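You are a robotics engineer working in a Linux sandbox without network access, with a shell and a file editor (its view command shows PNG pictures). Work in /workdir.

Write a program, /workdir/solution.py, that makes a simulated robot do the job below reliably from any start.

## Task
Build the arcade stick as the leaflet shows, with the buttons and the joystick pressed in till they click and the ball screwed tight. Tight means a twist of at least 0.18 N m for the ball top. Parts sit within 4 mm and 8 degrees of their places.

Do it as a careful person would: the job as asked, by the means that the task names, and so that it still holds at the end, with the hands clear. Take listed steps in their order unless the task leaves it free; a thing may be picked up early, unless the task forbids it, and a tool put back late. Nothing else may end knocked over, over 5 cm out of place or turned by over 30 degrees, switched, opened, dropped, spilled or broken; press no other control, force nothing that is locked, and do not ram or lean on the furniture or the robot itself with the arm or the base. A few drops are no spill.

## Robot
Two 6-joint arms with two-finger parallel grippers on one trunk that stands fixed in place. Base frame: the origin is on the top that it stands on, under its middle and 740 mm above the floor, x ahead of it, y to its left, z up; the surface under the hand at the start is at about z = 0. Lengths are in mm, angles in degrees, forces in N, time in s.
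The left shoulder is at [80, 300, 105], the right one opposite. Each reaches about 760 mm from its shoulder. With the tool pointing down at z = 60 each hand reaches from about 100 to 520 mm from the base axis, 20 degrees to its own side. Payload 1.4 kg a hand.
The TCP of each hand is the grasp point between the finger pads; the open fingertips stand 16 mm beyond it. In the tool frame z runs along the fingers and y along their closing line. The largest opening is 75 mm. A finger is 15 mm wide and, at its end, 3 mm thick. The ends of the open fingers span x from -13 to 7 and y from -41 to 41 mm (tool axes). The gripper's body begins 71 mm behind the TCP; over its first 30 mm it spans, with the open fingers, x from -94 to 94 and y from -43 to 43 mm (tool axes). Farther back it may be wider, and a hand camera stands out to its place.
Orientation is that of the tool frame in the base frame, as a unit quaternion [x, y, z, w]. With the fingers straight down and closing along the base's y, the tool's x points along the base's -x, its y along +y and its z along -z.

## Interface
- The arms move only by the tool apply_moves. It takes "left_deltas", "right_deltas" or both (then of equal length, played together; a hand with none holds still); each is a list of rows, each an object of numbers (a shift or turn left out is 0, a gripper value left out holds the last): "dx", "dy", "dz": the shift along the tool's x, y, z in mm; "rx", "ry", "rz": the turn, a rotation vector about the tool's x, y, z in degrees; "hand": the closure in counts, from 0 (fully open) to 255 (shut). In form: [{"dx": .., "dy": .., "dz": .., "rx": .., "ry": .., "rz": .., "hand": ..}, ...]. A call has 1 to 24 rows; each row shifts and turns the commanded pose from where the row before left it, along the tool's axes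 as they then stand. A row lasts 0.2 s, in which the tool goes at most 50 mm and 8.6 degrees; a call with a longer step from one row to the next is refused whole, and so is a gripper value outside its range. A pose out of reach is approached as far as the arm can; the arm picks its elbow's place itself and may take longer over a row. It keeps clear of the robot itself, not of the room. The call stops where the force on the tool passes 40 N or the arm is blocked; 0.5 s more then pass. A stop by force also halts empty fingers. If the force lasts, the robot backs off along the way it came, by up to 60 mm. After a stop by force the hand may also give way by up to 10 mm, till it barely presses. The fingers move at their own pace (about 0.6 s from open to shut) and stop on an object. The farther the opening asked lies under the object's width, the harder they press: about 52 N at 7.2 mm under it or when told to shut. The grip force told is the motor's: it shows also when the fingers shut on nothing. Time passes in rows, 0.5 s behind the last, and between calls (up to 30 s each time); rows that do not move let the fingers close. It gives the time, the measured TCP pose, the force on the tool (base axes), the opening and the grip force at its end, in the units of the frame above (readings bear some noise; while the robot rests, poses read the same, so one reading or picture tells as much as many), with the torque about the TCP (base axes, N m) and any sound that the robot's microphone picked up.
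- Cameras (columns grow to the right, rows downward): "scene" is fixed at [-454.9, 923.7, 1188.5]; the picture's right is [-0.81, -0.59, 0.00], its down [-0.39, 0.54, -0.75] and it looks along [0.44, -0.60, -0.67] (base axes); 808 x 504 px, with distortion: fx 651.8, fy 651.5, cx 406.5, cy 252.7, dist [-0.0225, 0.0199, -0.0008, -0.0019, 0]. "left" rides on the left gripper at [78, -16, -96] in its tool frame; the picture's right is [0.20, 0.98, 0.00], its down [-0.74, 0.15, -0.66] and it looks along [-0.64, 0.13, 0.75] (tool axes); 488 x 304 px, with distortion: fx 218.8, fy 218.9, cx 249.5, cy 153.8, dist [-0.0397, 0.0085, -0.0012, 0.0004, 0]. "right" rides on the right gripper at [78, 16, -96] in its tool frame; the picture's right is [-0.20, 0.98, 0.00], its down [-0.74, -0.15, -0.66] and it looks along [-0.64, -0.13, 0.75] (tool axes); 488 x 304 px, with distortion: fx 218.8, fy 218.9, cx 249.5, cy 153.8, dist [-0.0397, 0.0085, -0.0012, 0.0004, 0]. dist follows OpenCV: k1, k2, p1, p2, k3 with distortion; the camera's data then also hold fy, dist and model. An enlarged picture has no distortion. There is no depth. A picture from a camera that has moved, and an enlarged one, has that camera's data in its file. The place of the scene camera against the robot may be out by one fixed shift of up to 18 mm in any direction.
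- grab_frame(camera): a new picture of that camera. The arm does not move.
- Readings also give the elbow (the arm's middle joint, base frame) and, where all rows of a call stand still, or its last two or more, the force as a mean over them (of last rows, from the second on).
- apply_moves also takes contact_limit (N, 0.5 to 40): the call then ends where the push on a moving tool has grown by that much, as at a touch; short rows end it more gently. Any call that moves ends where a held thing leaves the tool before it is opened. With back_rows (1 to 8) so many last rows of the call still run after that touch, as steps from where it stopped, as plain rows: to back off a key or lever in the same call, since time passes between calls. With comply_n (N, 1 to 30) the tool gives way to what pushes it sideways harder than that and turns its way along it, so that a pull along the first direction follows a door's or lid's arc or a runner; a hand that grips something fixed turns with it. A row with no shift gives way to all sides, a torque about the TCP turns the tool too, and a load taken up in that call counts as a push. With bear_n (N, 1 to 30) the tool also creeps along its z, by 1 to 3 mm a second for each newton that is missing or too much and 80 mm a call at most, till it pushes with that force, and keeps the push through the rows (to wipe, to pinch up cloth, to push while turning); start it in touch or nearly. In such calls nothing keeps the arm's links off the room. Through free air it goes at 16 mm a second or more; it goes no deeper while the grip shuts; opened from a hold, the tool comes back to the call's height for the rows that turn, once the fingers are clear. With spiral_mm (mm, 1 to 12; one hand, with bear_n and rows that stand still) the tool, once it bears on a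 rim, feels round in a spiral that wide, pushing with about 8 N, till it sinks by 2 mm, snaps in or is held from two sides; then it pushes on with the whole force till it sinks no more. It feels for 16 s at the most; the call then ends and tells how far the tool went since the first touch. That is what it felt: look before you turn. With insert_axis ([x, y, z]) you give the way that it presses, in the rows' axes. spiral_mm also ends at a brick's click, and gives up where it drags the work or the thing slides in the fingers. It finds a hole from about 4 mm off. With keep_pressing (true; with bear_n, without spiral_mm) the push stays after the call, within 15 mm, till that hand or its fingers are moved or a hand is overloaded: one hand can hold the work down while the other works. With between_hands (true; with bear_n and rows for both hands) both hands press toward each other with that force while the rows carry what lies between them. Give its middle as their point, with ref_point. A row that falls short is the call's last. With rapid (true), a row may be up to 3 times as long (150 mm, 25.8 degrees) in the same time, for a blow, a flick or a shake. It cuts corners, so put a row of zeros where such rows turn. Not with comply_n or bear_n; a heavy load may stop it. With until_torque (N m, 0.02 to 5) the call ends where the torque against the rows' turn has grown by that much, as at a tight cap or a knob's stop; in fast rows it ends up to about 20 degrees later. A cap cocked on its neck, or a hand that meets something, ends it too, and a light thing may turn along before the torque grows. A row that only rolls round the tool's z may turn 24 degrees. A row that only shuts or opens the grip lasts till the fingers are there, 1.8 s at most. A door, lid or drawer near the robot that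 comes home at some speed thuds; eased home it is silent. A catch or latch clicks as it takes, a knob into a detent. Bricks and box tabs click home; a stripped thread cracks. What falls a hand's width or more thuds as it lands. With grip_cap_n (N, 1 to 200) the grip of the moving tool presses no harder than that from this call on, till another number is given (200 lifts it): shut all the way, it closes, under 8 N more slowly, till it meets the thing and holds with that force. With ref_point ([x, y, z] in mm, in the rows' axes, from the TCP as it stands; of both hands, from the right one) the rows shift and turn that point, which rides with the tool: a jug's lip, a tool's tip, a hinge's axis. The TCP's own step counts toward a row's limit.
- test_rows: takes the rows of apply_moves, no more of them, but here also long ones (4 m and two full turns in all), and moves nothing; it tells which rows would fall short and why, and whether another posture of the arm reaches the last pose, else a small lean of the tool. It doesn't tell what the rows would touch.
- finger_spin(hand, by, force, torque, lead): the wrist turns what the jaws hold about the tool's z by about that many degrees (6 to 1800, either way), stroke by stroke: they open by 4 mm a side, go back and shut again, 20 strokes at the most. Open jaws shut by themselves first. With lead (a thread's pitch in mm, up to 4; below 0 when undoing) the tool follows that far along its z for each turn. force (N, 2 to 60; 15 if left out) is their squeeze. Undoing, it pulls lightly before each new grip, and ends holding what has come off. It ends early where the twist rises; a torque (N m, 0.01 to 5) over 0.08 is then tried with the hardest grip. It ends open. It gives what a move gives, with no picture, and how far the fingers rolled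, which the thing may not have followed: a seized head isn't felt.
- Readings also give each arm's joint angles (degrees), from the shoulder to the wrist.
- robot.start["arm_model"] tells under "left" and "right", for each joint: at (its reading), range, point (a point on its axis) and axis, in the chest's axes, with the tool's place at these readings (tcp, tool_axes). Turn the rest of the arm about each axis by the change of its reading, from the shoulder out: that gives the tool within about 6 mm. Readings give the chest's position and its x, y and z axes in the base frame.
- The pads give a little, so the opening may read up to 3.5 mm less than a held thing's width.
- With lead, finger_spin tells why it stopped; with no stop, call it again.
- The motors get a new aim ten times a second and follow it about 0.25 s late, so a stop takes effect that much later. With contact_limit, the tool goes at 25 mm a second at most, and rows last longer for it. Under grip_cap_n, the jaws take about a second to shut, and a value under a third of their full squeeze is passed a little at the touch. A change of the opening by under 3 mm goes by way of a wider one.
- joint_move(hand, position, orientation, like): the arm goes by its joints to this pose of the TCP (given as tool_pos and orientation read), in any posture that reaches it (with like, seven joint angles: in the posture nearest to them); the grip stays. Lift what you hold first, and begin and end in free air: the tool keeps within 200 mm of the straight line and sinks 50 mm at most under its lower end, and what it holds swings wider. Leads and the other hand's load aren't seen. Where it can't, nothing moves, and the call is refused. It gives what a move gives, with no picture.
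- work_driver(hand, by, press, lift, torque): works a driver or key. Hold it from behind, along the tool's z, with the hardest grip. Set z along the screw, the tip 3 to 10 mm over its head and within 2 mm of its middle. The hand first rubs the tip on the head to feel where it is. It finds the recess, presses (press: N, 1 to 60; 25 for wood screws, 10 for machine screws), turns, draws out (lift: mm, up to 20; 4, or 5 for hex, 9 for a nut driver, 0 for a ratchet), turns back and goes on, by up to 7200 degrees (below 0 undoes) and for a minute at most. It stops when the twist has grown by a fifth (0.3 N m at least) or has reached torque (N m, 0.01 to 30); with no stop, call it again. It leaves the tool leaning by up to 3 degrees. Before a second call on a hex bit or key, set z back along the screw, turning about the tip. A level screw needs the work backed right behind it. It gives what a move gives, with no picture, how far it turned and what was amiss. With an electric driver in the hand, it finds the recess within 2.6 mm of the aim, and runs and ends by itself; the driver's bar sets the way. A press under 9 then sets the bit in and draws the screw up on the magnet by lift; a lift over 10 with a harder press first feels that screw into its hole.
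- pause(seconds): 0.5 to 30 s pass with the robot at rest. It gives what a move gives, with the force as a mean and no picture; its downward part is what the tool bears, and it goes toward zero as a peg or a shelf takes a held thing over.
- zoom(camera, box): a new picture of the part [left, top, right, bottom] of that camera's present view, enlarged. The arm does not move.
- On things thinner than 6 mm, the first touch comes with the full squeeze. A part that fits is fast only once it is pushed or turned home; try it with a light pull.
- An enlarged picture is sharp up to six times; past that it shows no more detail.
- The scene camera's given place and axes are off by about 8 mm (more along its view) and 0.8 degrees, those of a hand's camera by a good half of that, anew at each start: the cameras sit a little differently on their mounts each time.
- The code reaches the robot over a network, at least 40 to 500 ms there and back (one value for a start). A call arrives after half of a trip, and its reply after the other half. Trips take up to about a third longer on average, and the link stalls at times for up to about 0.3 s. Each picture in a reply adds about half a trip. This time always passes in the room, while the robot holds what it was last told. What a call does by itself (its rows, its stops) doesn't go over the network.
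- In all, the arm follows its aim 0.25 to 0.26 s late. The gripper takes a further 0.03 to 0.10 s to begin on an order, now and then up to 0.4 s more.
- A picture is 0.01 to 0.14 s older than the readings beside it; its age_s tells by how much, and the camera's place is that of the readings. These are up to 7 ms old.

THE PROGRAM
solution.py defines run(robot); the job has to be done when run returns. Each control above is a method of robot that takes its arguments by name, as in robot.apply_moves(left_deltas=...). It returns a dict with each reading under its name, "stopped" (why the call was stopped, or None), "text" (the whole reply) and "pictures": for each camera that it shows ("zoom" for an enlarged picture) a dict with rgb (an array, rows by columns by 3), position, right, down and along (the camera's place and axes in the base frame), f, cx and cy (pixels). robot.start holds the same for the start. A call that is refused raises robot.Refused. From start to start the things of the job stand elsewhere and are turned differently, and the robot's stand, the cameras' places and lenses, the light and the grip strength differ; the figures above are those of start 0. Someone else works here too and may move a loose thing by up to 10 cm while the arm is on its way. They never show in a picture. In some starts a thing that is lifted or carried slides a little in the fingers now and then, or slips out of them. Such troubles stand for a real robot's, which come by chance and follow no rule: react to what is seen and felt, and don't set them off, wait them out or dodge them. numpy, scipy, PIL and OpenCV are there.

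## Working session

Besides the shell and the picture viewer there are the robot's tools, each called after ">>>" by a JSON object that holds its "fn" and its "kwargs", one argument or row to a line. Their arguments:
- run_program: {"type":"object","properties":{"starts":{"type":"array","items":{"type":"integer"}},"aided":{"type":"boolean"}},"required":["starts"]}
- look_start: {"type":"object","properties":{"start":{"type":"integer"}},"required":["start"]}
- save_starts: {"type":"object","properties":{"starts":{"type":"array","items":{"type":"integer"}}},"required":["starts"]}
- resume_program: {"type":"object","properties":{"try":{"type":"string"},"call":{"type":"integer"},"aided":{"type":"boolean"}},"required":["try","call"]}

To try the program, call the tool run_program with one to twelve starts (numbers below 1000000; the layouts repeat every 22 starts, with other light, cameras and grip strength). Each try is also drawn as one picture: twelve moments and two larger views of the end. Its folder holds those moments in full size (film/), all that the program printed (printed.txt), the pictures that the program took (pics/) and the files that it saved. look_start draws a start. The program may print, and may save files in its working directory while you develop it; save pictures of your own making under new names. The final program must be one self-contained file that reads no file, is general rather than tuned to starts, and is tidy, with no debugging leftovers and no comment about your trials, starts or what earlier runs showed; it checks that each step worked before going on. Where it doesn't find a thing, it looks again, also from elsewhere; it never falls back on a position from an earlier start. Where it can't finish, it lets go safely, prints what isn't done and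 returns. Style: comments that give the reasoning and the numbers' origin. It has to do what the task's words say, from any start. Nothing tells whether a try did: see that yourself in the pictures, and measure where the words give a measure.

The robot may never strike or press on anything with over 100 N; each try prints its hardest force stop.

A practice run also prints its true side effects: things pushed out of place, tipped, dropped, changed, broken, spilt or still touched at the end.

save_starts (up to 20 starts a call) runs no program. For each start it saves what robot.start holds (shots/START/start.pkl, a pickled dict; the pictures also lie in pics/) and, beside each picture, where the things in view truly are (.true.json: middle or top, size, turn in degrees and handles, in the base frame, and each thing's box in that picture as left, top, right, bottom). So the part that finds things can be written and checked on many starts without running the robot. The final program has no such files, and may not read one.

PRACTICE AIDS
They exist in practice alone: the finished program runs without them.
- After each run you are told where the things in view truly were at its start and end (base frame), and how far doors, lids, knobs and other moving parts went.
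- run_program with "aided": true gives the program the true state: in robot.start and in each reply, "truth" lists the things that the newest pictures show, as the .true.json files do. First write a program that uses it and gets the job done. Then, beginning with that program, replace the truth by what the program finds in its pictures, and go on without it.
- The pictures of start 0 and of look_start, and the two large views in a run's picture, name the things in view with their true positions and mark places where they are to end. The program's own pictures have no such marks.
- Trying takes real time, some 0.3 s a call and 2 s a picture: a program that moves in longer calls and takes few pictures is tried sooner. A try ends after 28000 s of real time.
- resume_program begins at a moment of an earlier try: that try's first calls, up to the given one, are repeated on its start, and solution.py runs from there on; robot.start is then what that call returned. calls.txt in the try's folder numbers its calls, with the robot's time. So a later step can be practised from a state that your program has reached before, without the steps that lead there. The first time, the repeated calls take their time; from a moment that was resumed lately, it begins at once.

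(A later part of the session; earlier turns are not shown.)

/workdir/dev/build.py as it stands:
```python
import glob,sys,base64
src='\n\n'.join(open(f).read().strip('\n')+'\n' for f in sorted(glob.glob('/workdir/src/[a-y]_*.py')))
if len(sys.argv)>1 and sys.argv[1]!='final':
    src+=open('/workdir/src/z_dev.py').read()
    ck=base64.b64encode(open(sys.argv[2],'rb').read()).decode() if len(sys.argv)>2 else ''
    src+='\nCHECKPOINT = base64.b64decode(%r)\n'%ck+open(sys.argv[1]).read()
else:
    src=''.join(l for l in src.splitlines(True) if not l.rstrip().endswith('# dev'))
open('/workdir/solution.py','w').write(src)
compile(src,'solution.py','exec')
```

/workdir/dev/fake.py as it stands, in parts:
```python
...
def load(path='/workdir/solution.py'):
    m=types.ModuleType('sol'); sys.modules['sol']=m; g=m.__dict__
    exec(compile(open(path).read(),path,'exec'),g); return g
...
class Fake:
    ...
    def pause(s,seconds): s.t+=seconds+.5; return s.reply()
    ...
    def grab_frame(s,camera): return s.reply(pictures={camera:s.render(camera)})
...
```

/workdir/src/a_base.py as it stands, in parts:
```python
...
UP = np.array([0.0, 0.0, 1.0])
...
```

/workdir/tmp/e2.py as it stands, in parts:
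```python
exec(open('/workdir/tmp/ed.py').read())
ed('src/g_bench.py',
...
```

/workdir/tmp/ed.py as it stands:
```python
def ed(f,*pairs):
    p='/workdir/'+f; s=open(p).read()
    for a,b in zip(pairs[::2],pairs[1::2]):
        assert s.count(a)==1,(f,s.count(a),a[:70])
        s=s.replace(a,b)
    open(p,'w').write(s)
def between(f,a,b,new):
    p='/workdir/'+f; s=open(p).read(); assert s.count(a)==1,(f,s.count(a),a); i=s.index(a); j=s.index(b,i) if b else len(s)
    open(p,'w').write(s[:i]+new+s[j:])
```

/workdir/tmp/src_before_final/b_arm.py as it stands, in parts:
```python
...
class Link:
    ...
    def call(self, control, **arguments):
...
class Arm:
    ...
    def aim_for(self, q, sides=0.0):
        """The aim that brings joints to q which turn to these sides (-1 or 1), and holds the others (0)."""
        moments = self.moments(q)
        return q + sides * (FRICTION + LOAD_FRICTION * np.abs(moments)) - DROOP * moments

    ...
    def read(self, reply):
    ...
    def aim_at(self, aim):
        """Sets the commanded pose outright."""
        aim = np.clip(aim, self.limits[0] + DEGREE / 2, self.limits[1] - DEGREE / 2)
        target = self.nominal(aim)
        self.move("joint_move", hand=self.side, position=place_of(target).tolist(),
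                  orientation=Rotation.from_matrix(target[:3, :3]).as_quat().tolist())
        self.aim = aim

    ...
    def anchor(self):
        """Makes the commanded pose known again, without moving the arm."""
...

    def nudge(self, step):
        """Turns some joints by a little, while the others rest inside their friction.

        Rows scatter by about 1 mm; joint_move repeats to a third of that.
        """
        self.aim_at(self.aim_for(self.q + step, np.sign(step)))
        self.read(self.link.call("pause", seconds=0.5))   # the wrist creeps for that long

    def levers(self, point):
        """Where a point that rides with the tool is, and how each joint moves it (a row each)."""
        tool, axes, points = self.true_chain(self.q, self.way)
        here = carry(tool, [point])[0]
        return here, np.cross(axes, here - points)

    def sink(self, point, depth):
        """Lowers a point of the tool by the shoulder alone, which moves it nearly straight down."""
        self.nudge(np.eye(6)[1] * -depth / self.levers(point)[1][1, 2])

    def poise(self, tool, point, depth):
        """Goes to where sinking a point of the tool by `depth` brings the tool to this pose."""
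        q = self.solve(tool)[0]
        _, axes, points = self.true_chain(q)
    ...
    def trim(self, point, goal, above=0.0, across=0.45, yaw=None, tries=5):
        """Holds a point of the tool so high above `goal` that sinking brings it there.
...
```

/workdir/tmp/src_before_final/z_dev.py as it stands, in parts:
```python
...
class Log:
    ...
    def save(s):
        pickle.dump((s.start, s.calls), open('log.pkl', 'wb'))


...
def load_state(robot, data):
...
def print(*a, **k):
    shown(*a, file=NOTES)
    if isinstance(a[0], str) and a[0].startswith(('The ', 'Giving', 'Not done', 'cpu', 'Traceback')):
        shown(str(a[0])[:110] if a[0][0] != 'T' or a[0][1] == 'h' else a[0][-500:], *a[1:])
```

View /workdir/runs/033_start200/film.png

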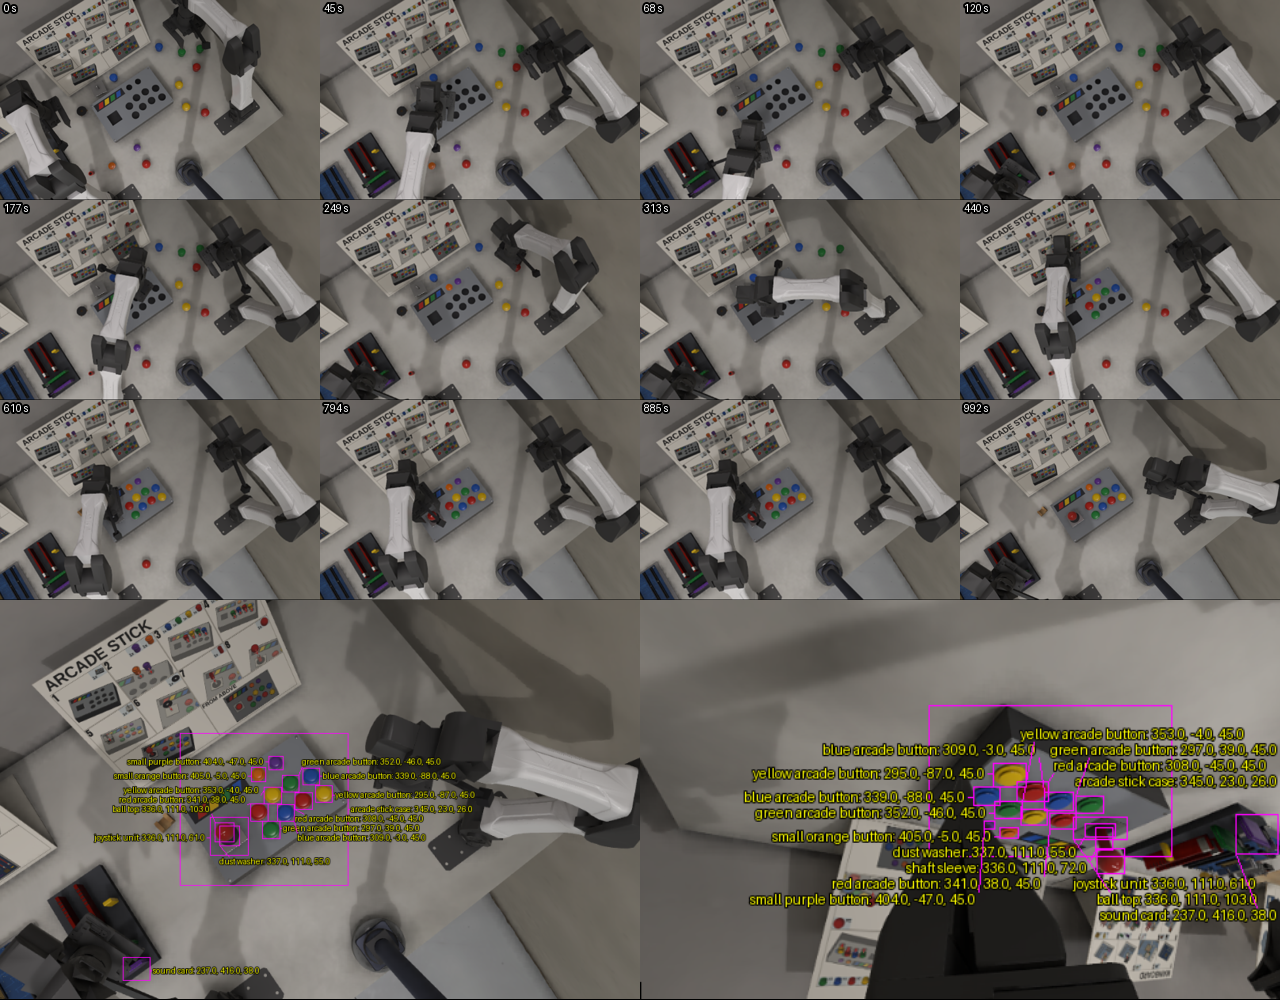

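```bash
cd /workdir && tail -62 runs/033_start200/calls.txt | paste - - - ; ls runs/033_start200/pics | tail -24 | paste - - - - ; cat dev/main.py; sed -n 70,140p src/z_dev.py
```

```text
474 845.0 s joint_move	475 848.2 s apply_moves	476 854.5 s apply_moves
477 857.1 s apply_moves	478 862.8 s apply_moves	479 865.8 s apply_moves
480 866.6 s joint_move	481 869.8 s apply_moves	482 876.5 s apply_moves
483 879.1 s apply_moves	484 884.7 s apply_moves	485 887.7 s apply_moves
486 888.5 s joint_move	487 891.8 s apply_moves	488 898.0 s apply_moves
489 900.6 s apply_moves	490 906.3 s apply_moves	491 909.3 s apply_moves
492 910.1 s joint_move	493 913.3 s apply_moves	494 920.4 s apply_moves
495 923.0 s apply_moves	496 928.6 s apply_moves	497 931.6 s apply_moves
498 932.5 s joint_move	499 935.7 s apply_moves	500 941.9 s apply_moves
501 944.4 s apply_moves	502 945.2 s joint_move	503 950.8 s apply_moves
504 953.3 s apply_moves	505 954.1 s joint_move	506 957.3 s apply_moves
507 958.5 s apply_moves	508 959.4 s joint_move	509 960.5 s pause
510 961.3 s joint_move	511 962.5 s pause	512 963.3 s joint_move
513 964.4 s pause	514 965.3 s joint_move	515 966.4 s pause
516 967.2 s joint_move	517 968.4 s pause	518 969.2 s joint_move
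519 970.3 s pause	520 971.2 s joint_move	521 972.3 s pause
522 973.2 s joint_move	523 974.3 s pause	524 975.1 s joint_move
525 976.2 s pause	526 977.1 s joint_move	527 978.2 s pause
528 979.0 s joint_move	529 980.2 s pause	530 981.0 s joint_move
531 983.9 s apply_moves	532 984.0 s zoom	533 986.3 s apply_moves
534 989.6 s apply_moves	535 992.0 s apply_moves	
437_left.json	437_left.png	439_zoom.json	439_zoom.png
451_left.json	451_left.png	453_zoom.json	453_zoom.png
464_left.json	464_left.png	465_zoom.json	465_zoom.png
470_left.json	470_left.png	471_zoom.json	471_zoom.png
477_left.json	477_left.png	479_zoom.json	479_zoom.png
493_zoom.json	493_zoom.png	585_zoom.json	585_zoom.png
def run(robot):
    robot = Log(robot); t0 = time.process_time()
    try:
        real_run(robot)
    except Exception:
        print(traceback.format_exc())
    finally:
        print('cpu', round(time.process_time() - t0)); robot.save()

def dev_note(self, what, *a):
    head = f'{self.link.robot.t:6.1f} [{self.link.robot.base + len(self.link.robot.calls)}] {what}'
    if a and isinstance(a[0], View):
        v, f, was = a[:3]
        d = Arm.difference(was, f.pose)
        print(head, '%.2f n %d' % (f.support, f.count), d * [1, 1, 1, 57.3, 57.3, 57.3], *a[3:])
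    elif a and np.shape(a[0]) == (6,):
        print(head, a[0] * [1, 1, 1, 57.3, 57.3, 57.3], *a[1:], 'F', self.arm.force)
    else:
        print(head, *a)


Scout.note = dev_note
real_run = run
NOTES = open('notes.txt', 'w', buffering=1)
shown = print


def print(*a, **k):
    shown(*a, file=NOTES)
    if isinstance(a[0], str) and a[0].startswith(('The ', 'Giving', 'Not done', 'cpu', 'Traceback')):
        shown(str(a[0])[:110] if a[0][0] != 'T' or a[0][1] == 'h' else a[0][-500:], *a[1:])
```

```bash
cd /workdir && sed -n 372,447p runs/033_start200/calls.txt | paste - - - - ; ls runs/033_start200/pics | grep png | tail -20 | paste - - - - -; python3 - <<'E'
import json,glob,numpy as np
from PIL import Image
fs=sorted(glob.glob('/workdir/runs/033_start200/pics/*.png'))[-16:]
W=Image.new('RGB',(4*400,4*250))
for i,f in enumerate(fs):
    j=json.load(open(f[:-3]+'json')); print(f.split('/')[-1], np.round(j['position']), np.round(j['along'],2), [ (k,j[k]) for k in j if 'time' in k or 'age' in k])
    W.paste(Image.open(f).resize((400,250)),((i%4)*400,(i//4)*250))
W.save('/workdir/tmp/a.png')
E
```

```text
372 636.7 s joint_move	373 637.8 s pause	374 638.6 s joint_move	375 639.8 s pause
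376 640.6 s joint_move	377 641.7 s pause	378 642.6 s joint_move	379 643.7 s pause
380 644.6 s joint_move	381 645.7 s pause	382 648.3 s apply_moves	383 651.0 s apply_moves
384 651.1 s zoom	385 655.7 s apply_moves	386 655.8 s grab_frame	387 656.1 s zoom
388 658.4 s apply_moves	389 660.9 s apply_moves	390 662.9 s apply_moves	391 666.4 s apply_moves
392 666.5 s grab_frame	393 668.3 s apply_moves	394 668.4 s zoom	395 669.4 s joint_move
396 670.5 s pause	397 671.4 s joint_move	398 672.5 s pause	399 673.4 s joint_move
400 674.5 s pause	401 675.7 s joint_move	402 676.6 s joint_move	403 678.6 s apply_moves
404 682.1 s apply_moves	405 682.2 s grab_frame	406 684.0 s apply_moves	407 684.1 s zoom
408 685.1 s joint_move	409 686.2 s pause	410 687.1 s joint_move	411 688.2 s pause
412 689.1 s joint_move	413 690.2 s pause	414 691.4 s joint_move	415 692.3 s joint_move
416 694.3 s apply_moves	417 701.2 s apply_moves	418 701.3 s grab_frame	419 701.5 s zoom
420 703.8 s apply_moves	421 705.7 s apply_moves	422 708.5 s apply_moves	423 711.0 s apply_moves
424 711.1 s grab_frame	425 711.4 s zoom	426 713.8 s apply_moves	427 716.2 s apply_moves
428 718.2 s apply_moves	429 722.8 s apply_moves	430 722.9 s grab_frame	431 724.7 s apply_moves
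432 724.8 s zoom	433 725.8 s joint_move	434 726.9 s pause	435 727.8 s joint_move
436 728.9 s pause	437 729.8 s joint_move	438 731.0 s pause	439 731.9 s joint_move
440 733.0 s pause	441 733.9 s joint_move	442 735.0 s pause	443 735.9 s joint_move
444 737.0 s pause	445 739.6 s apply_moves	446 739.8 s zoom	447 746.2 s apply_moves
402_zoom.png	404_left.png	405_zoom.png	411_left.png	413_zoom.png
429_zoom.png	431_left.png	432_zoom.png	437_left.png	439_zoom.png
451_left.png	453_zoom.png	464_left.png	465_zoom.png	470_left.png
471_zoom.png	477_left.png	479_zoom.png	493_zoom.png	585_zoom.png
413_zoom.png [310. 190. 221.] [ 0.16 -0.71 -0.68] [('age_s', 0.033)]
429_zoom.png [309. 188. 213.] [ 0.16 -0.69 -0.71] [('age_s', 0.027)]
431_left.png [ 51. 165. 199.] [ 0.43 -0.53 -0.73] [('age_s', 0.035)]
432_zoom.png [ 51. 165. 199.] [ 0.43 -0.53 -0.73] [('age_s', 0.039)]
437_left.png [291. 179. 229.] [ 0.33 -0.63 -0.7 ] [('age_s', 0.037)]
439_zoom.png [290. 180. 213.] [ 0.33 -0.64 -0.7 ] [('age_s', 0.022)]
451_left.png [260.  90. 236.] [ 0.65  0.11 -0.75] [('age_s', 0.021)]
453_zoom.png [257.  88. 223.] [ 0.65  0.11 -0.75] [('age_s', 0.025)]
464_left.png [138.  66. 184.] [ 0.13 -0.7  -0.7 ] [('age_s', 0.023)]
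465_zoom.png [138.  66. 184.] [ 0.13 -0.7  -0.7 ] [('age_s', 0.033)]
470_left.png [142.  67. 195.] [ 0.13 -0.71 -0.7 ] [('age_s', 0.043)]
471_zoom.png [142.  67. 195.] [ 0.13 -0.71 -0.7 ] [('age_s', 0.047)]
477_left.png [372. 183. 230.] [-0.34 -0.63 -0.7 ] [('age_s', 0.034)]
479_zoom.png [371. 183. 215.] [-0.34 -0.63 -0.7 ] [('age_s', 0.045)]
493_zoom.png [375. 181. 237.] [-0.37 -0.61 -0.7 ] [('age_s', 0.04)]
585_zoom.png [312.  54. 268.] [ 0.19  0.45 -0.87] [('age_s', 0.028)]
```

View /workdir/tmp/a.png

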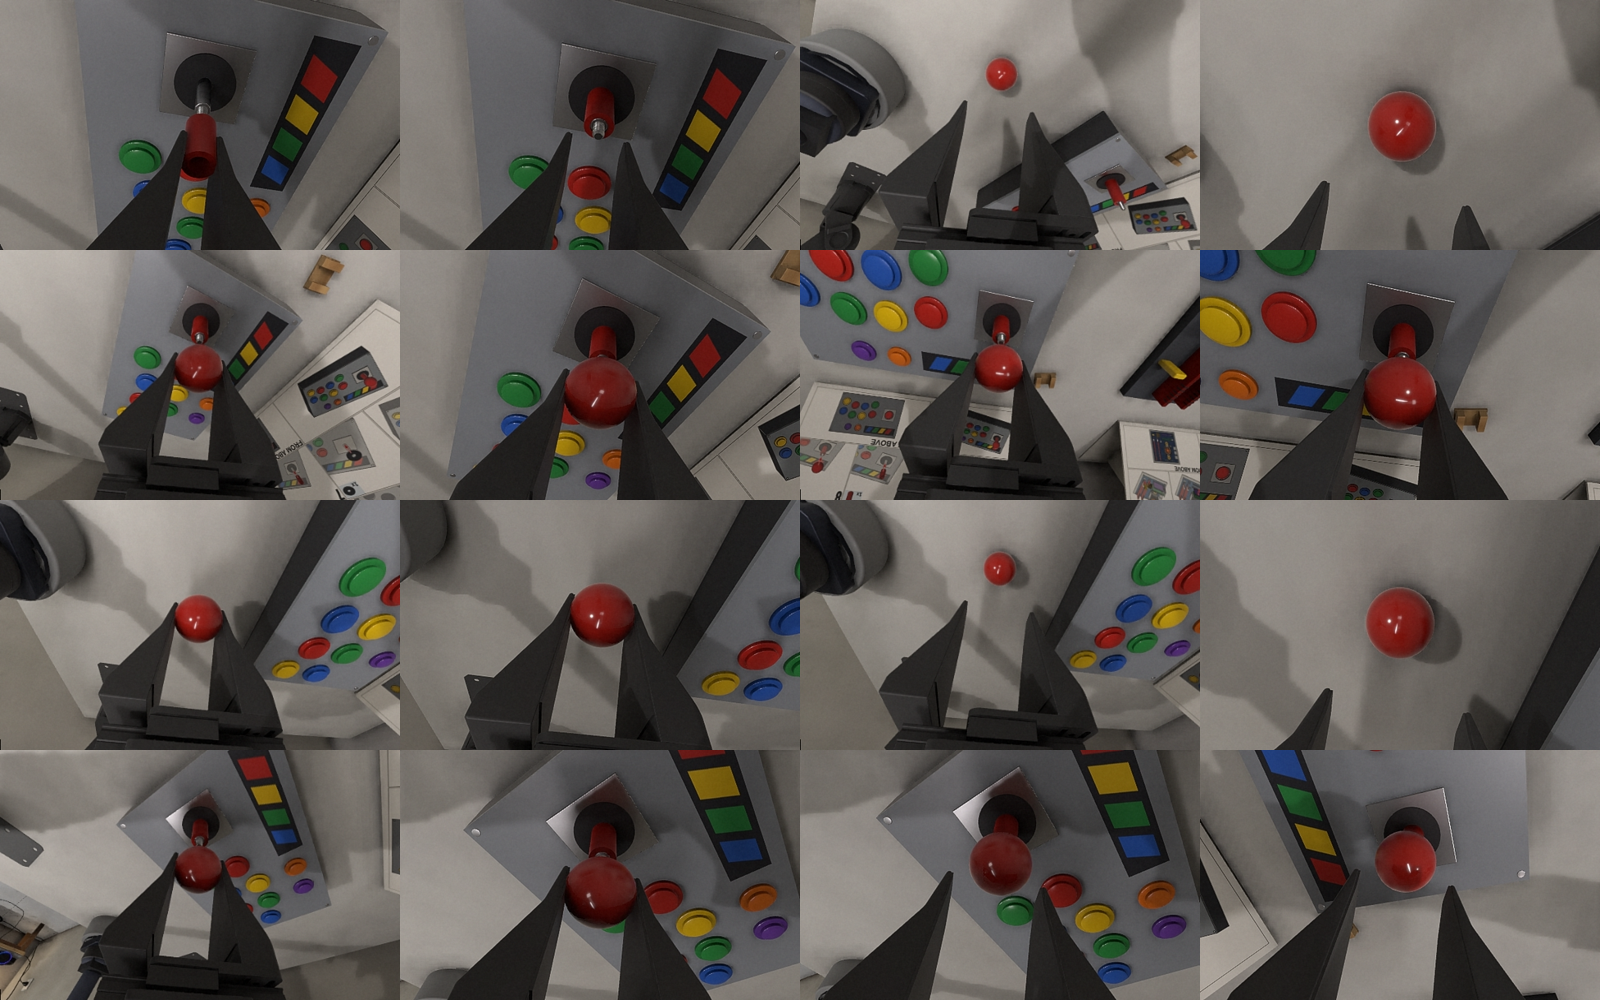

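```bash
cd /workdir && python3 dev/build.py dev/main.py
```

```text
(no output)
```

>>> {"fn": "run_program", "kwargs": {
  "starts": [200],
  "aided": true
}}

```text
start 200: the program ran to its end; ended at 1004 s after 552 calls; force stops 0; side effects: none; picture: runs/034_start200/film.png
truly, at the start (base frame, mm): arcade stick case middle [345.0, 23.0, 26.0], turned -91.0 degrees; dust washer middle [447.0, 206.0, 15.0], turned -79.0 degrees; shaft sleeve middle [217.0, 305.0, 16.0], turned 28.0 degrees; joystick unit middle [482.0, 98.0, 37.0], turned 171.0 degrees; ball top middle [121.0, 115.0, 16.0], turned -174.0 degrees; red arcade button middle [146.0, -195.0, 15.0], turned 40.0 degrees; yellow arcade button middle [210.0, -147.0, 15.0], turned -50.0 degrees; green arcade button middle [411.0, -276.0, 15.0], turned 156.0 degrees; blue arcade button middle [487.0, 22.0, 15.0], turned 164.0 degrees; green arcade button middle [377.0, -350.0, 15.0], turned 3.0 degrees; blue arcade button middle [487.0, -212.0, 15.0], turned -148.0 degrees; red arcade button middle [319.0, -286.0, 15.0], turned -112.0 degrees; yellow arcade button middle [301.0, -179.0, 15.0], turned -166.0 degrees; small orange button middle [194.0, 226.0, 15.0], turned 58.0 degrees; small purple button middle [193.0, 108.0, 15.0], turned -175.0 degrees; boot stick middle [367.0, 369.0, 29.0], turned -90.0 degrees
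truly, at the end (base frame, mm): arcade stick case middle [345.0, 23.0, 26.0], turned -91.0 degrees; dust washer middle [337.0, 111.0, 55.0], turned -25.0 degrees; shaft sleeve middle [336.0, 112.0, 72.0], turned -109.0 degrees; joystick unit middle [337.0, 111.0, 61.0], turned -91.0 degrees; ball top middle [337.0, 111.0, 103.0], turned -144.0 degrees; red arcade button middle [308.0, -45.0, 45.0], turned -180.0 degrees; yellow arcade button middle [295.0, -87.0, 45.0], turned -35.0 degrees; green arcade button middle [297.0, 39.0, 45.0], turned -62.0 degrees; blue arcade button middle [309.0, -3.0, 45.0], turned 162.0 degrees; green arcade button middle [352.0, -46.0, 45.0], turned 123.0 degrees; blue arcade button middle [339.0, -88.0, 45.0], turned 167.0 degrees; red arcade button middle [341.0, 38.0, 45.0], turned 37.0 degrees; yellow arcade button middle [353.0, -4.0, 45.0], turned -25.0 degrees; small orange button middle [405.0, -5.0, 45.0], turned -106.0 degrees; small purple button middle [404.0, -47.0, 45.0], turned -33.0 degrees; sound card middle [237.0, 416.0, 38.0], turned -90.0 degrees
The arcade stick is built.
cpu 71
```

```bash
cd /workdir; grep -n -A32 -- "--- ball top" runs/034_start200/notes.txt | cut -c1-200; grep misfits runs/034_start200/notes.txt | cut -c1-250
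```

```text
220: 700.2 [433] --- ball top left 0.5 True [108.9 119.3  16. ] pitch 0 tilt 0
221- 704.9 [436] seen [-0.3 -1.2 -2. ] [ 0.7 -0.4 -2. ] 2.3 0.8
222- 714.0 [441] gripped [ 0.3 -1.2  0.   0.   0.4 -0.1] 32.8 F [-0.1  0.1 -0.1]
223- 717.9 [443] held 1.00 n 33 [ 0.1  0.3  1.4  0.  -0.  -0. ]
224- 717.9 [443] case [-1.1  0.1  0.8  0.   0.1  0.1] F [-2.3  0.9 -2.6]
225- 719.8 [445] held 0.89 n 48 [-0.1  0.1 -0.1 -0.   0.  -0. ]
226- 719.8 [445] case [-1.6 -0.5  1.7  0.   0.3 -0.1] F [ 3.5 -1.9 -0.2]
227- 719.8 [445] seen [ 0.7 -0.1 16.3 -0.1 -0.2  0.1] F [ 3.5 -1.9 -0.2]
228- 726.0 [451] trimmed [ 0.6 -0.  15.8 -0.1 -0.2  0.1] F [ 0.7 -0.3  0. ]
229- 733.9 [459] tap [ 5.3 -0.2 -4.5  1.1  0.9 -0. ] [5.5 0. ] F [-2.4  1.5  3.7]
230- 739.9 [465] tap [-0.6  1.3 -8.1  1.9  3.2 -0.4] [0. 0.] F [-2.1  2.3  0.9]
231- 739.9 [465] sunk [ 1.   1.   2.9  3.6 -0.5 -0.3] F [-2.1  2.3  0.9]
232- 742.7 [467] case [-0.4 -0.7  0.9 -0.   0.2 -0. ] F [ 2.7 -1.4  1.8]
233- 742.7 [467] seated 0.77 n 61 [ 1.3  0.6  3.7 -0.2  0.3  0. ] [0.96, 0.98, 0.9] 0.78
234- 761.8 [473] stroke [ 1.3  2.8 -1.   0.   0.   0. ] 240 240 [-0.1 -0.1  0.1] 33.1 F [ 1.4 -1.1 -0.7]
235- 785.6 [479] stroke [ 0.1  1.9 -1.3  0.   0.   0. ] 240 480 [-0.2 -0.1  0.1] 32.8 F [ 0.8 -0.3  0.4]
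236- 806.5 [485] stroke [0.3 2.3 0.1 0.  0.  0. ] 240 720 [-0.2 -0.1  0. ] 33.1 F [ 1.6 -0.6  0.8]
237- 828.7 [491] stroke [ 0.4  2.  -1.   0.   0.   0. ] 240 960 [-0.1 -0.1  0. ] 33.1 F [ 0.8 -0.3  0.9]
238- 853.8 [499] stroke [-0.6  2.1 -1.3  0.   0.   0. ] 240 1200 [-0.2 -0.1  0.1] 32.8 F [ 0.6 -0.7  0.5]
239- 879.1 [507] stroke [-1.3  1.3 -1.4  0.   0.   0. ] 240 1440 [-0.2 -0.   0.1] 33.1 F [ 1.3 -0.9  0.1]
240- 900.9 [513] stroke [ 0.3  2.3 -1.3  0.   0.   0. ] 240 1680 [-0.2 -0.   0.1] 32.8 F [ 1.5 -1.   0.9]
241- 924.7 [519] stroke [ 0.5  2.2 -1.4  0.   0.   0. ] 240 1920 [-0.2 -0.1  0. ] 32.8 F [ 2.5 -1.1 -1.1]
242- 947.0 [525] stroke [ 0.3  2.2 -1.8  0.   0.   0. ] 240 2160 [-0.1 -0.1  0.1] 33.1 F [1.  0.2 0.3]
243- 963.1 [532] wrung [0.17, 0.7, 0.1] 32.4 110.9
244- 972.3 [535] stroke [-0.8  1.7 -0.2  0.   0.   0. ] 240 2400 [-0.  -0.   0.2] 32.8 F [ 0.4 -0.5  1.9]
245- 988.3 [542] wrung [0.01, 0.52, 0.4] 32.8 112.3
246- 990.2 [544] wrung [0.06, 0.76, 0.39] 32.8 111.4
247- 992.2 [546] wrung [0.06, 0.8, 0.45] 32.8 110.2
248- 995.7 [549] case [-1.3 -0.1  0.6 -0.5  0.5 -0.3] F [-1.4  1.6 -1.7]
249- 995.7 [549] seated 0.88 n 68 [-0.2  0.3 -1.9 -0.1 -0.2 -0. ] [0.95, 0.84, 0.72] 0.87
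250-The arcade stick is built.
251-cpu 71
  82.4 [36] misfits [0.3 0.9 0.5 0.7 1.3 0.8 0.6 0.5 0.5 0.5 0.4 0.3 0.4] 13 [0.88, 0.85]
```

```bash
cd /workdir && cat > solution.py <<'E'
def run(robot):
    print(robot.start["text"][:1500])
    r = robot.grab_frame(camera="left")
    print([ (t.get("name"), t.get("middle")) for t in r.get("truth", []) if any(k in str(t.get("name")) for k in ("ball", "joy", "case"))])
    robot.grab_frame(camera="scene")
    print(robot.pause(seconds=1)["text"][:500])
E
```

```text
(no output)
```

>>> {"fn": "resume_program", "kwargs": {
  "try": "033_start200",
  "call": 401,
  "aided": true
}}

```text
start 200: the program ran to its end; ended at 678 s after 3 calls; force stops 1, the hardest at 40 N; side effects: stick ball is still touched; picture: runs/035_start200/film.png
truly, at the start (base frame, mm): arcade stick case middle [345.0, 23.0, 26.0], turned -91.0 degrees; dust washer middle [447.0, 206.0, 15.0], turned -79.0 degrees; shaft sleeve middle [217.0, 305.0, 16.0], turned 28.0 degrees; joystick unit middle [482.0, 98.0, 37.0], turned 171.0 degrees; ball top middle [121.0, 115.0, 16.0], turned -174.0 degrees; red arcade button middle [146.0, -195.0, 15.0], turned 40.0 degrees; yellow arcade button middle [210.0, -147.0, 15.0], turned -50.0 degrees; green arcade button middle [411.0, -276.0, 15.0], turned 156.0 degrees; blue arcade button middle [487.0, 22.0, 15.0], turned 164.0 degrees; green arcade button middle [377.0, -350.0, 15.0], turned 3.0 degrees; blue arcade button middle [487.0, -212.0, 15.0], turned -148.0 degrees; red arcade button middle [319.0, -286.0, 15.0], turned -112.0 degrees; yellow arcade button middle [301.0, -179.0, 15.0], turned -166.0 degrees; small orange button middle [194.0, 226.0, 15.0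], turned 58.0 degrees; small purple button middle [193.0, 108.0, 15.0], turned -175.0 degrees; boot stick middle [367.0, 369.0, 29.0], turned -90.0 degrees
truly, at the end (base frame, mm): arcade stick case middle [345.0, 23.0, 26.0], turned -91.0 degrees; dust washer middle [337.0, 111.0, 55.0], turned 161.0 degrees; shaft sleeve middle [336.0, 111.0, 72.0], turned -109.0 degrees; joystick unit middle [336.0, 111.0, 61.0], turned -91.0 degrees; ball top middle [342.0, 111.0, 113.0], turned 171.0 degrees; red arcade button middle [308.0, -45.0, 45.0], turned 78.0 degrees; yellow arcade button middle [295.0, -87.0, 45.0], turned -35.0 degrees; green arcade button middle [297.0, 39.0, 45.0], turned -70.0 degrees; blue arcade button middle [309.0, -3.0, 45.0], turned 149.0 degrees; green arcade button middle [352.0, -46.0, 45.0], turned 123.0 degrees; blue arcade button middle [339.0, -88.0, 45.0], turned 173.0 degrees; red arcade button middle [341.0, 38.0, 45.0], turned 38.0 degrees; yellow arcade button middle [353.0, -4.0, 45.0], turned -25.0 degrees; small orange button middle [405.0, -5.0, 45.0], turned -43.0 degrees; small purple button middle [404.0, -47.0, 45.0], turned -33.0 degrees; washer rest middle [447.0, 206.0, 7.0], turned -79.0 degrees
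time_s: 675.7
left_tool_pos: [336.3, 100.2, 115.1]
left_orientation: [0.586, 0.81, -0.035, 0.016]
left_force: [2.0, -2.1, 3.3]
left_torque: [0.0, 0.03, 0.0]
left_opening: 32.8
left_grasp_force: 57.3
left_joint angles: [38.1, 21.6, 0.0, 80.6, 75.9, 86.0, -33.7]
left_elbow: [151.9, 228.1, 350.9]
right_tool_pos: [239.6, -309.4, 175.3]
right_orientation: [0.011, 0.985, -0.027, 0.172]
right_force: [0.3, 0.1, 0.2]
right_torque: [0.0, -0.03, -0.02]
right_opening: 0.0
right_grasp_force: 40.9
right_joint angles: [-0.2, -27.2, 0.0, 113.4, 74.0, 93.2, 0.5]
right_elbow: [-41.0, -300.1, 340.0]
chest position: [-0.1, -0.0, 105.1]
chest axes: [[1.0, 0.0, 0.0], [0.0, 1.0, 0.0], [0.0, 0.0, 1.0]]
stops so far: 1, the hardest at 40 N
stopped (left hand): the force on the tool passed its limit at 40 N (the readings are from after the stop); the commanded pose is now the measured one
[('arcade stick case', None), ('joystick unit', None), ('ball top', None)]
time_s: 677.8
left_tool_pos: [336.2, 100.2, 115.2]
left_orientation: [0.586, 0.81, -0.036, 0.016]
left_force: [2.8, -2.3, 2.8]
left_mean force: [1.9, -1.72, 3.43]
left_torque: [0.01, 0.04, 0.02]
left_opening: 32.8
left_grasp_force: 56.6
left_joint angles: [38.1, 21.5, 0.0, 80.6, 75.9, 86.0, -33.7]
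left_elbow: [151.9, 228.1, 350.9]
right_tool_pos: [239.6, -309.4, 175.3]
right_orientation: [0.011, 0.985, -0.027, 0.172]
right_force: [-0.7, 0.3, 0.4]
right_mean force: [-0.22, -0.11, -0.15]
right_tor
```

```bash
cd /workdir; grep -n -B8 -A3 "passed its limit" runs/031_start154/notes.txt | cut -c1-170 | head -30; ls runs/034_start200/ck* | tail -2; cat > dev/tap_exp.py <<'E'
def run(robot):
    first = robot.start
    robot = Log(robot)
    job, _ = load_state(robot, CHECKPOINT)
    arm = job.arms[0]; arm.read(first); arm.aim = None
    foot = np.array([0, 0, 21.5])
    start = arm.levers(foot)[0]
    def tap(gap, depth, parts):
        arm.trim(foot, goal, gap, tries=3)
        z0 = arm.levers(foot)[0][2]
        step = np.eye(6)[1] * -depth / arm.levers(foot)[1][1, 2]
        q, t0 = arm.q, robot.t
        try:
            for k in range(1, parts + 1):
                arm.aim_at(arm.aim_for(q + step * k / parts, np.sign(step)))
            arm.read(arm.link.call("pause", seconds=0.5))
            res = 'ok'
        except Setback as e:
            res = 'STOP'; arm.anchor()
        p = arm.levers(foot)[0]
        print('The tap gap %.1f depth %.1f parts %d: %s went %.1f at %s F %s t %.1f' % (gap, depth, parts, res, z0 - p[2], (p - start).round(1), arm.force, robot.t - t0))
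        return p
    goal = start - 4 * UP
    goal[2] = tap(4, 14.3, 1)[2]
    for gap, depth, parts in ((5, 14.3, 2), (5, 14.3, 1), (3, 14.3, 1), (7, 14.3, 1), (3, 14.3, 2), (4, 14.3, 2), (9, 14.3, 2), (4, 14.3, 3), (4, 10, 1), (4, 12, 1), (4, 8, 1), (5, 14.3, 1)):
        tap(gap, depth, parts)
E
python3 dev/build.py dev/tap_exp.py $(ls runs/034_start200/ck* | tail -1)
```

```text
202- 605.7 [383] gripped [ 1.3  0.6  0.2  0.1 -0.1 -0.2] 33.0 F [-0.5 -0.1  3.4]
203- 610.5 [385] held 1.00 n 31 [ 1.2 -0.2 -0.2  0.  -0.   0. ]
204- 610.5 [385] case [-1.3  0.1  0.2  0.1 -0.2  0.2] F [-2.3  2.  -1. ]
205- 612.4 [387] held 0.91 n 50 [-0.6  0.3  0.8  0.  -0.  -0. ]
206- 612.4 [387] case [-0.5  1.   0.2  0.2 -0.3  0.2] F [ 2.9 -2.1  1.5]
207- 612.4 [387] seen [-1.7  0.7 18.   0.1  0.5 -0. ] F [ 2.9 -2.1  1.5]
208- 622.0 [397] trimmed [ 0.4 -1.6 16.2 -0.   0.   0.1] F [ 0.6 -0.5  0.1]
209- 625.8 [401] tap [ 2.7 -0.3 -7.   1.5  1.2  0.2] [3.5 0. ] F [-0.6  0.6  2.7]
210:   [408] joint_move: stopped (left hand): the force on the tool passed its limit at 40 N (the readings are from after the stop); the commanded pose is now the measure
211:The ball top: the left arm was stopped: stopped (left hand): the force on the tool passed its limit at 40 N (the readings are from after the stop); the commanded pose
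212- 632.7 [408] SETBACK
213- 638.7 [412] held 1.00 n 31 [-0.  -0.2 -0.4 -0.  -0.   0. ]
214- 638.7 [412] case [-1.1  1.   0.9  0.   0.1 -0.1] F [ 2.4 -1.9  1.8]
runs/034_start200/ck_0433_seat.bin
runs/034_start200/ck_0549_seat.bin
```

>>> {"fn": "resume_program", "kwargs": {
  "try": "033_start200",
  "call": 400,
  "aided": true
}}

```text
start 200: the program ran to its end; ended at 745 s after 72 calls; force stops 0; side effects: stick ball is still touched; picture: runs/036_start200/film.png
truly, at the start (base frame, mm): arcade stick case middle [345.0, 23.0, 26.0], turned -91.0 degrees; dust washer middle [447.0, 206.0, 15.0], turned -79.0 degrees; shaft sleeve middle [217.0, 305.0, 16.0], turned 28.0 degrees; joystick unit middle [482.0, 98.0, 37.0], turned 171.0 degrees; ball top middle [121.0, 115.0, 16.0], turned -174.0 degrees; red arcade button middle [146.0, -195.0, 15.0], turned 40.0 degrees; yellow arcade button middle [210.0, -147.0, 15.0], turned -50.0 degrees; green arcade button middle [411.0, -276.0, 15.0], turned 156.0 degrees; blue arcade button middle [487.0, 22.0, 15.0], turned 164.0 degrees; green arcade button middle [377.0, -350.0, 15.0], turned 3.0 degrees; blue arcade button middle [487.0, -212.0, 15.0], turned -148.0 degrees; red arcade button middle [319.0, -286.0, 15.0], turned -112.0 degrees; yellow arcade button middle [301.0, -179.0, 15.0], turned -166.0 degrees; small orange button middle [194.0, 226.0, 15.0], turned 58.0 degrees; small purple button middle [193.0, 108.0, 15.0], turned -175.0 degrees; boot stick middle [367.0, 369.0, 29.0], turned -90.0 degrees
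truly, at the end (base frame, mm): arcade stick case middle [345.0, 23.0, 26.0], turned -91.0 degrees; dust washer middle [337.0, 111.0, 55.0], turned 161.0 degrees; shaft sleeve middle [336.0, 111.0, 72.0], turned -109.0 degrees; joystick unit middle [336.0, 111.0, 61.0], turned -91.0 degrees; ball top middle [344.0, 111.0, 113.0], turned 172.0 degrees; red arcade button middle [308.0, -45.0, 45.0], turned 78.0 degrees; yellow arcade button middle [295.0, -87.0, 45.0], turned -35.0 degrees; green arcade button middle [297.0, 39.0, 45.0], turned -70.0 degrees; blue arcade button middle [309.0, -3.0, 45.0], turned 149.0 degrees; green arcade button middle [352.0, -46.0, 45.0], turned 123.0 degrees; blue arcade button middle [339.0, -88.0, 45.0], turned 173.0 degrees; red arcade button middle [341.0, 38.0, 45.0], turned 38.0 degrees; yellow arcade button middle [353.0, -4.0, 45.0], turned -25.0 degrees; small orange button middle [405.0, -5.0, 45.0], turned -43.0 degrees; small purple button middle [404.0, -47.0, 45.0], turned -33.0 degrees; washer rest middle [447.0, 206.0, 7.0], turned -79.0 degrees
The tap gap 4.0 depth 14.3 parts 1: ok went 7.0 at [-0.2 -0.4 -7. ] F [-2.4  1.5  4.3] t 676.5
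The tap gap 5.0 depth 14.3 parts 2: ok went 5.6 at [-0.2 -0.4 -7.2] F [-2.4  1.6  4.6] t 2.8
The tap gap 5.0 depth 14.3 parts 1: ok went 6.1 at [-0.4 -0.2 -7.6] F [-2.3  1.4  4.6] t 2.0
The tap gap 3.0 depth 14.3 parts 1: ok went 2.9 at [-0.3  0.1 -7.5] F [-2.3  0.9  5.7] t 2.0
The tap gap 7.0 depth 14.3 parts 1: ok went 7.4 at [-0.5  0.  -7.2] F [-1.9  1.2  4.2] t 2.0
The tap gap 3.0 depth 14.3 parts 2: ok went 4.2 at [-0.5  0.1 -7.4] F [-2.3  0.8  5.7] t 2.8
The tap gap 4.0 depth 14.3 parts 2: ok went 6.0 at [-0.5 -0.  -7.4] F [-2.1  1.2  4.6] t 2.9
The tap gap 9.0 depth 14.3 parts 2: ok went 10.3 at [-0.8  0.4 -6.8] F [-2.5  2.   2.3] t 2.8
The tap gap 4.0 depth 14.3 parts 3: ok went 4.3 at [ 1.1 -1.1 -7.5] F [-1.6  0.8  5.3] t 3.7
The tap gap 4.0 depth 10.0 parts 1: ok went 4.3 at [-0.1 -0.2 -7. ] F [-2.   1.4  3.1] t 2.0
The tap gap 4.0 depth 12.0 parts 1: ok went 4.0 at [-0.2  0.  -7.4] F [-1.9  1.6  4.1] t 1.9
The tap gap 4.0 depth 8.0 parts 1: ok went 2.9 at [-0.7  0.6 -6.9] F [-2.   1.7  3. ] t 2.1
The tap gap 5.0 depth 14.3 parts 1: ok went 4.9 at [ 0.3 -0.2 -7.5] F [-1.9  1.2  5.1] t 2.0
```

```bash
cd /workdir && python3 - <<'E'
s=open('dev/tap_exp.py').read()
s=s.replace("goal[2] = tap(4, 14.3, 1)[2]","goal[2] = tap(4, 16.5, 1)[2]")
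a=s.index("    for gap, depth, parts in"); 
s=s[:a]+'''    for gap, depth, parts in ((7, 16.5, 1), (7, 18, 1), (5, 18, 1), (9, 18, 1), (7, 20, 1), (5, 20, 1), (9, 22, 1), (7, 18, 2), (5, 18, 2), (7, 20, 2), (5, 22, 2), (3, 22, 2), (7, 22, 3), (4, 22, 3)):
        tap(gap, depth, parts)
'''
open('dev/tap_exp.py','w').write(s)
E
python3 dev/build.py dev/tap_exp.py $(ls runs/034_start200/ck* | tail -1)
```

```text
(no output)
```

>>> {"fn": "resume_program", "kwargs": {
  "try": "033_start200",
  "call": 400,
  "aided": true
}}

```text
start 200: the program ran to its end; ended at 770 s after 97 calls; force stops 3, the hardest at 40 N; side effects: stick ball is still touched; picture: runs/037_start200/film.png
truly, at the start (base frame, mm): arcade stick case middle [345.0, 23.0, 26.0], turned -91.0 degrees; dust washer middle [447.0, 206.0, 15.0], turned -79.0 degrees; shaft sleeve middle [217.0, 305.0, 16.0], turned 28.0 degrees; joystick unit middle [482.0, 98.0, 37.0], turned 171.0 degrees; ball top middle [121.0, 115.0, 16.0], turned -174.0 degrees; red arcade button middle [146.0, -195.0, 15.0], turned 40.0 degrees; yellow arcade button middle [210.0, -147.0, 15.0], turned -50.0 degrees; green arcade button middle [411.0, -276.0, 15.0], turned 156.0 degrees; blue arcade button middle [487.0, 22.0, 15.0], turned 164.0 degrees; green arcade button middle [377.0, -350.0, 15.0], turned 3.0 degrees; blue arcade button middle [487.0, -212.0, 15.0], turned -148.0 degrees; red arcade button middle [319.0, -286.0, 15.0], turned -112.0 degrees; yellow arcade button middle [301.0, -179.0, 15.0], turned -166.0 degrees; small orange button middle [194.0, 226.0, 15.0], turned 58.0 degrees; small purple button middle [193.0, 108.0, 15.0], turned -175.0 degrees; boot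 stick middle [367.0, 369.0, 29.0], turned -90.0 degrees
truly, at the end (base frame, mm): arcade stick case middle [345.0, 23.0, 26.0], turned -91.0 degrees; dust washer middle [337.0, 111.0, 55.0], turned 161.0 degrees; shaft sleeve middle [336.0, 111.0, 72.0], turned -109.0 degrees; joystick unit middle [336.0, 111.0, 61.0], turned -91.0 degrees; ball top middle [348.0, 108.0, 112.0], turned 172.0 degrees; red arcade button middle [308.0, -45.0, 45.0], turned 78.0 degrees; yellow arcade button middle [295.0, -87.0, 45.0], turned -35.0 degrees; green arcade button middle [297.0, 39.0, 45.0], turned -70.0 degrees; blue arcade button middle [309.0, -3.0, 45.0], turned 149.0 degrees; green arcade button middle [352.0, -46.0, 45.0], turned 123.0 degrees; blue arcade button middle [339.0, -88.0, 45.0], turned 173.0 degrees; red arcade button middle [341.0, 38.0, 45.0], turned 38.0 degrees; yellow arcade button middle [353.0, -4.0, 45.0], turned -25.0 degrees; small orange button middle [405.0, -5.0, 45.0], turned -43.0 degrees; small purple button middle [404.0, -47.0, 45.0], turned -33.0 degrees; washer rest middle [447.0, 206.0, 7.0], turned -79.0 degrees
The tap gap 4.0 depth 16.5 parts 1: ok went 7.3 at [-0.3 -0.3 -7.3] F [-2.3  1.3  5.7] t 676.5
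The tap gap 7.0 depth 16.5 parts 1: STOP went 6.3 at [-0.5  0.1 -6.1] F [-0.6  1.   0.6] t 2.0
The tap gap 7.0 depth 18.0 parts 1: STOP went 5.0 at [ 0.  -0.5 -6.1] F [ 1.  -1.3  1.4] t 2.1
The tap gap 5.0 depth 18.0 parts 1: ok went 5.1 at [ 0.  -0.5 -8.1] F [-2.   1.2  7.1] t 2.1
The tap gap 9.0 depth 18.0 parts 1: STOP went 8.8 at [-0.5  0.2 -6.1] F [0.  0.3 1.4] t 2.1
The tap gap 7.0 depth 20.0 parts 1: ok went 6.5 at [ 0.1 -0.2 -8.1] F [-1.6  0.7  6.8] t 2.0
The tap gap 5.0 depth 20.0 parts 1: ok went 6.2 at [-0.   0.5 -8.3] F [-2.   0.6  7.5] t 2.1
The tap gap 9.0 depth 22.0 parts 1: ok went 11.0 at [ 0.   0.5 -8.3] F [-1.8  0.9  6.1] t 2.0
The tap gap 7.0 depth 18.0 parts 2: ok went 8.3 at [-0.4  1.  -7.9] F [-1.9  1.6  5.2] t 2.8
The tap gap 5.0 depth 18.0 parts 2: ok went 5.8 at [ 0.6 -0.7 -8.5] F [-1.5  0.5  6.7] t 2.8
The tap gap 7.0 depth 20.0 parts 2: ok went 8.7 at [ 0.2 -0.1 -8.3] F [-1.4  0.7  6.4] t 2.9
The tap gap 5.0 depth 22.0 parts 2: ok went 6.3 at [ 0.2  0.1 -9. ] F [-1.4  0.5  8.6] t 2.8
The tap gap 3.0 depth 22.0 parts 2: ok went 5.4 at [ 0.3  0.6 -8.9] F [-1.1 -0.2  8.7] t 2.8
The tap gap 7.0 depth 22.0 parts 3: ok went 8.2 at [ 0.1  0.1 -8.9] F [-2.4  1.4  8.1] t 3.6
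The tap gap 4.0 depth 22.0 parts 3: ok went 7.2 at [ 2.6 -0.9 -9.4] F [-5.7  3.6  9.2] t 3.7
```

```bash
cd /workdir && cat > tmp/e3.py <<'E'
exec(open('/workdir/tmp/ed.py').read())
ed('src/b_arm.py',
'''    def nudge(self, step):
''','''    def nudge(self, step, stages=1):
''',
'''        self.aim_at(self.aim_for(self.q + step, np.sign(step)))
        self.read(self.link.call("pause", seconds=0.5))   # the wrist creeps for that long
''','''        for q in np.linspace(self.q, self.q + step, stages + 1)[1:]:
            self.aim_at(self.aim_for(q, np.sign(step)))
        self.read(self.link.call("pause", seconds=0.5))   # the wrist creeps for that long
''',
'''        """Lowers a point of the tool by the shoulder alone, which moves it nearly straight down."""
        self.nudge(np.eye(6)[1] * -depth / self.levers(point)[1][1, 2])
''','''        """Lowers a point of the tool by the shoulder alone, which moves it nearly straight down.

        The speed grows with the stroke, and one of 16 mm lands on steel with 40 N, so long ones are halved.
        """
        self.nudge(np.eye(6)[1] * -depth / self.levers(point)[1][1, 2], 2 if depth > 13 else 1)
''')
E
python3 tmp/e3.py && python3 dev/build.py dev/main.py && timeout 400 dev/fk.sh "2 5" 2>&1 | tail -4; python3 dev/build.py && python3 tmp/lint.py; cp solution.py tmp/final_v2.py; md5sum solution.py
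```

```text
dev: leaflet [525.5  21.3  -0.8] 0.37
The arcade stick is built.
RESULT ['2', '5'] t 801 []
f91667d5c18f644c59d14c9241e9d0c6  solution.py
```

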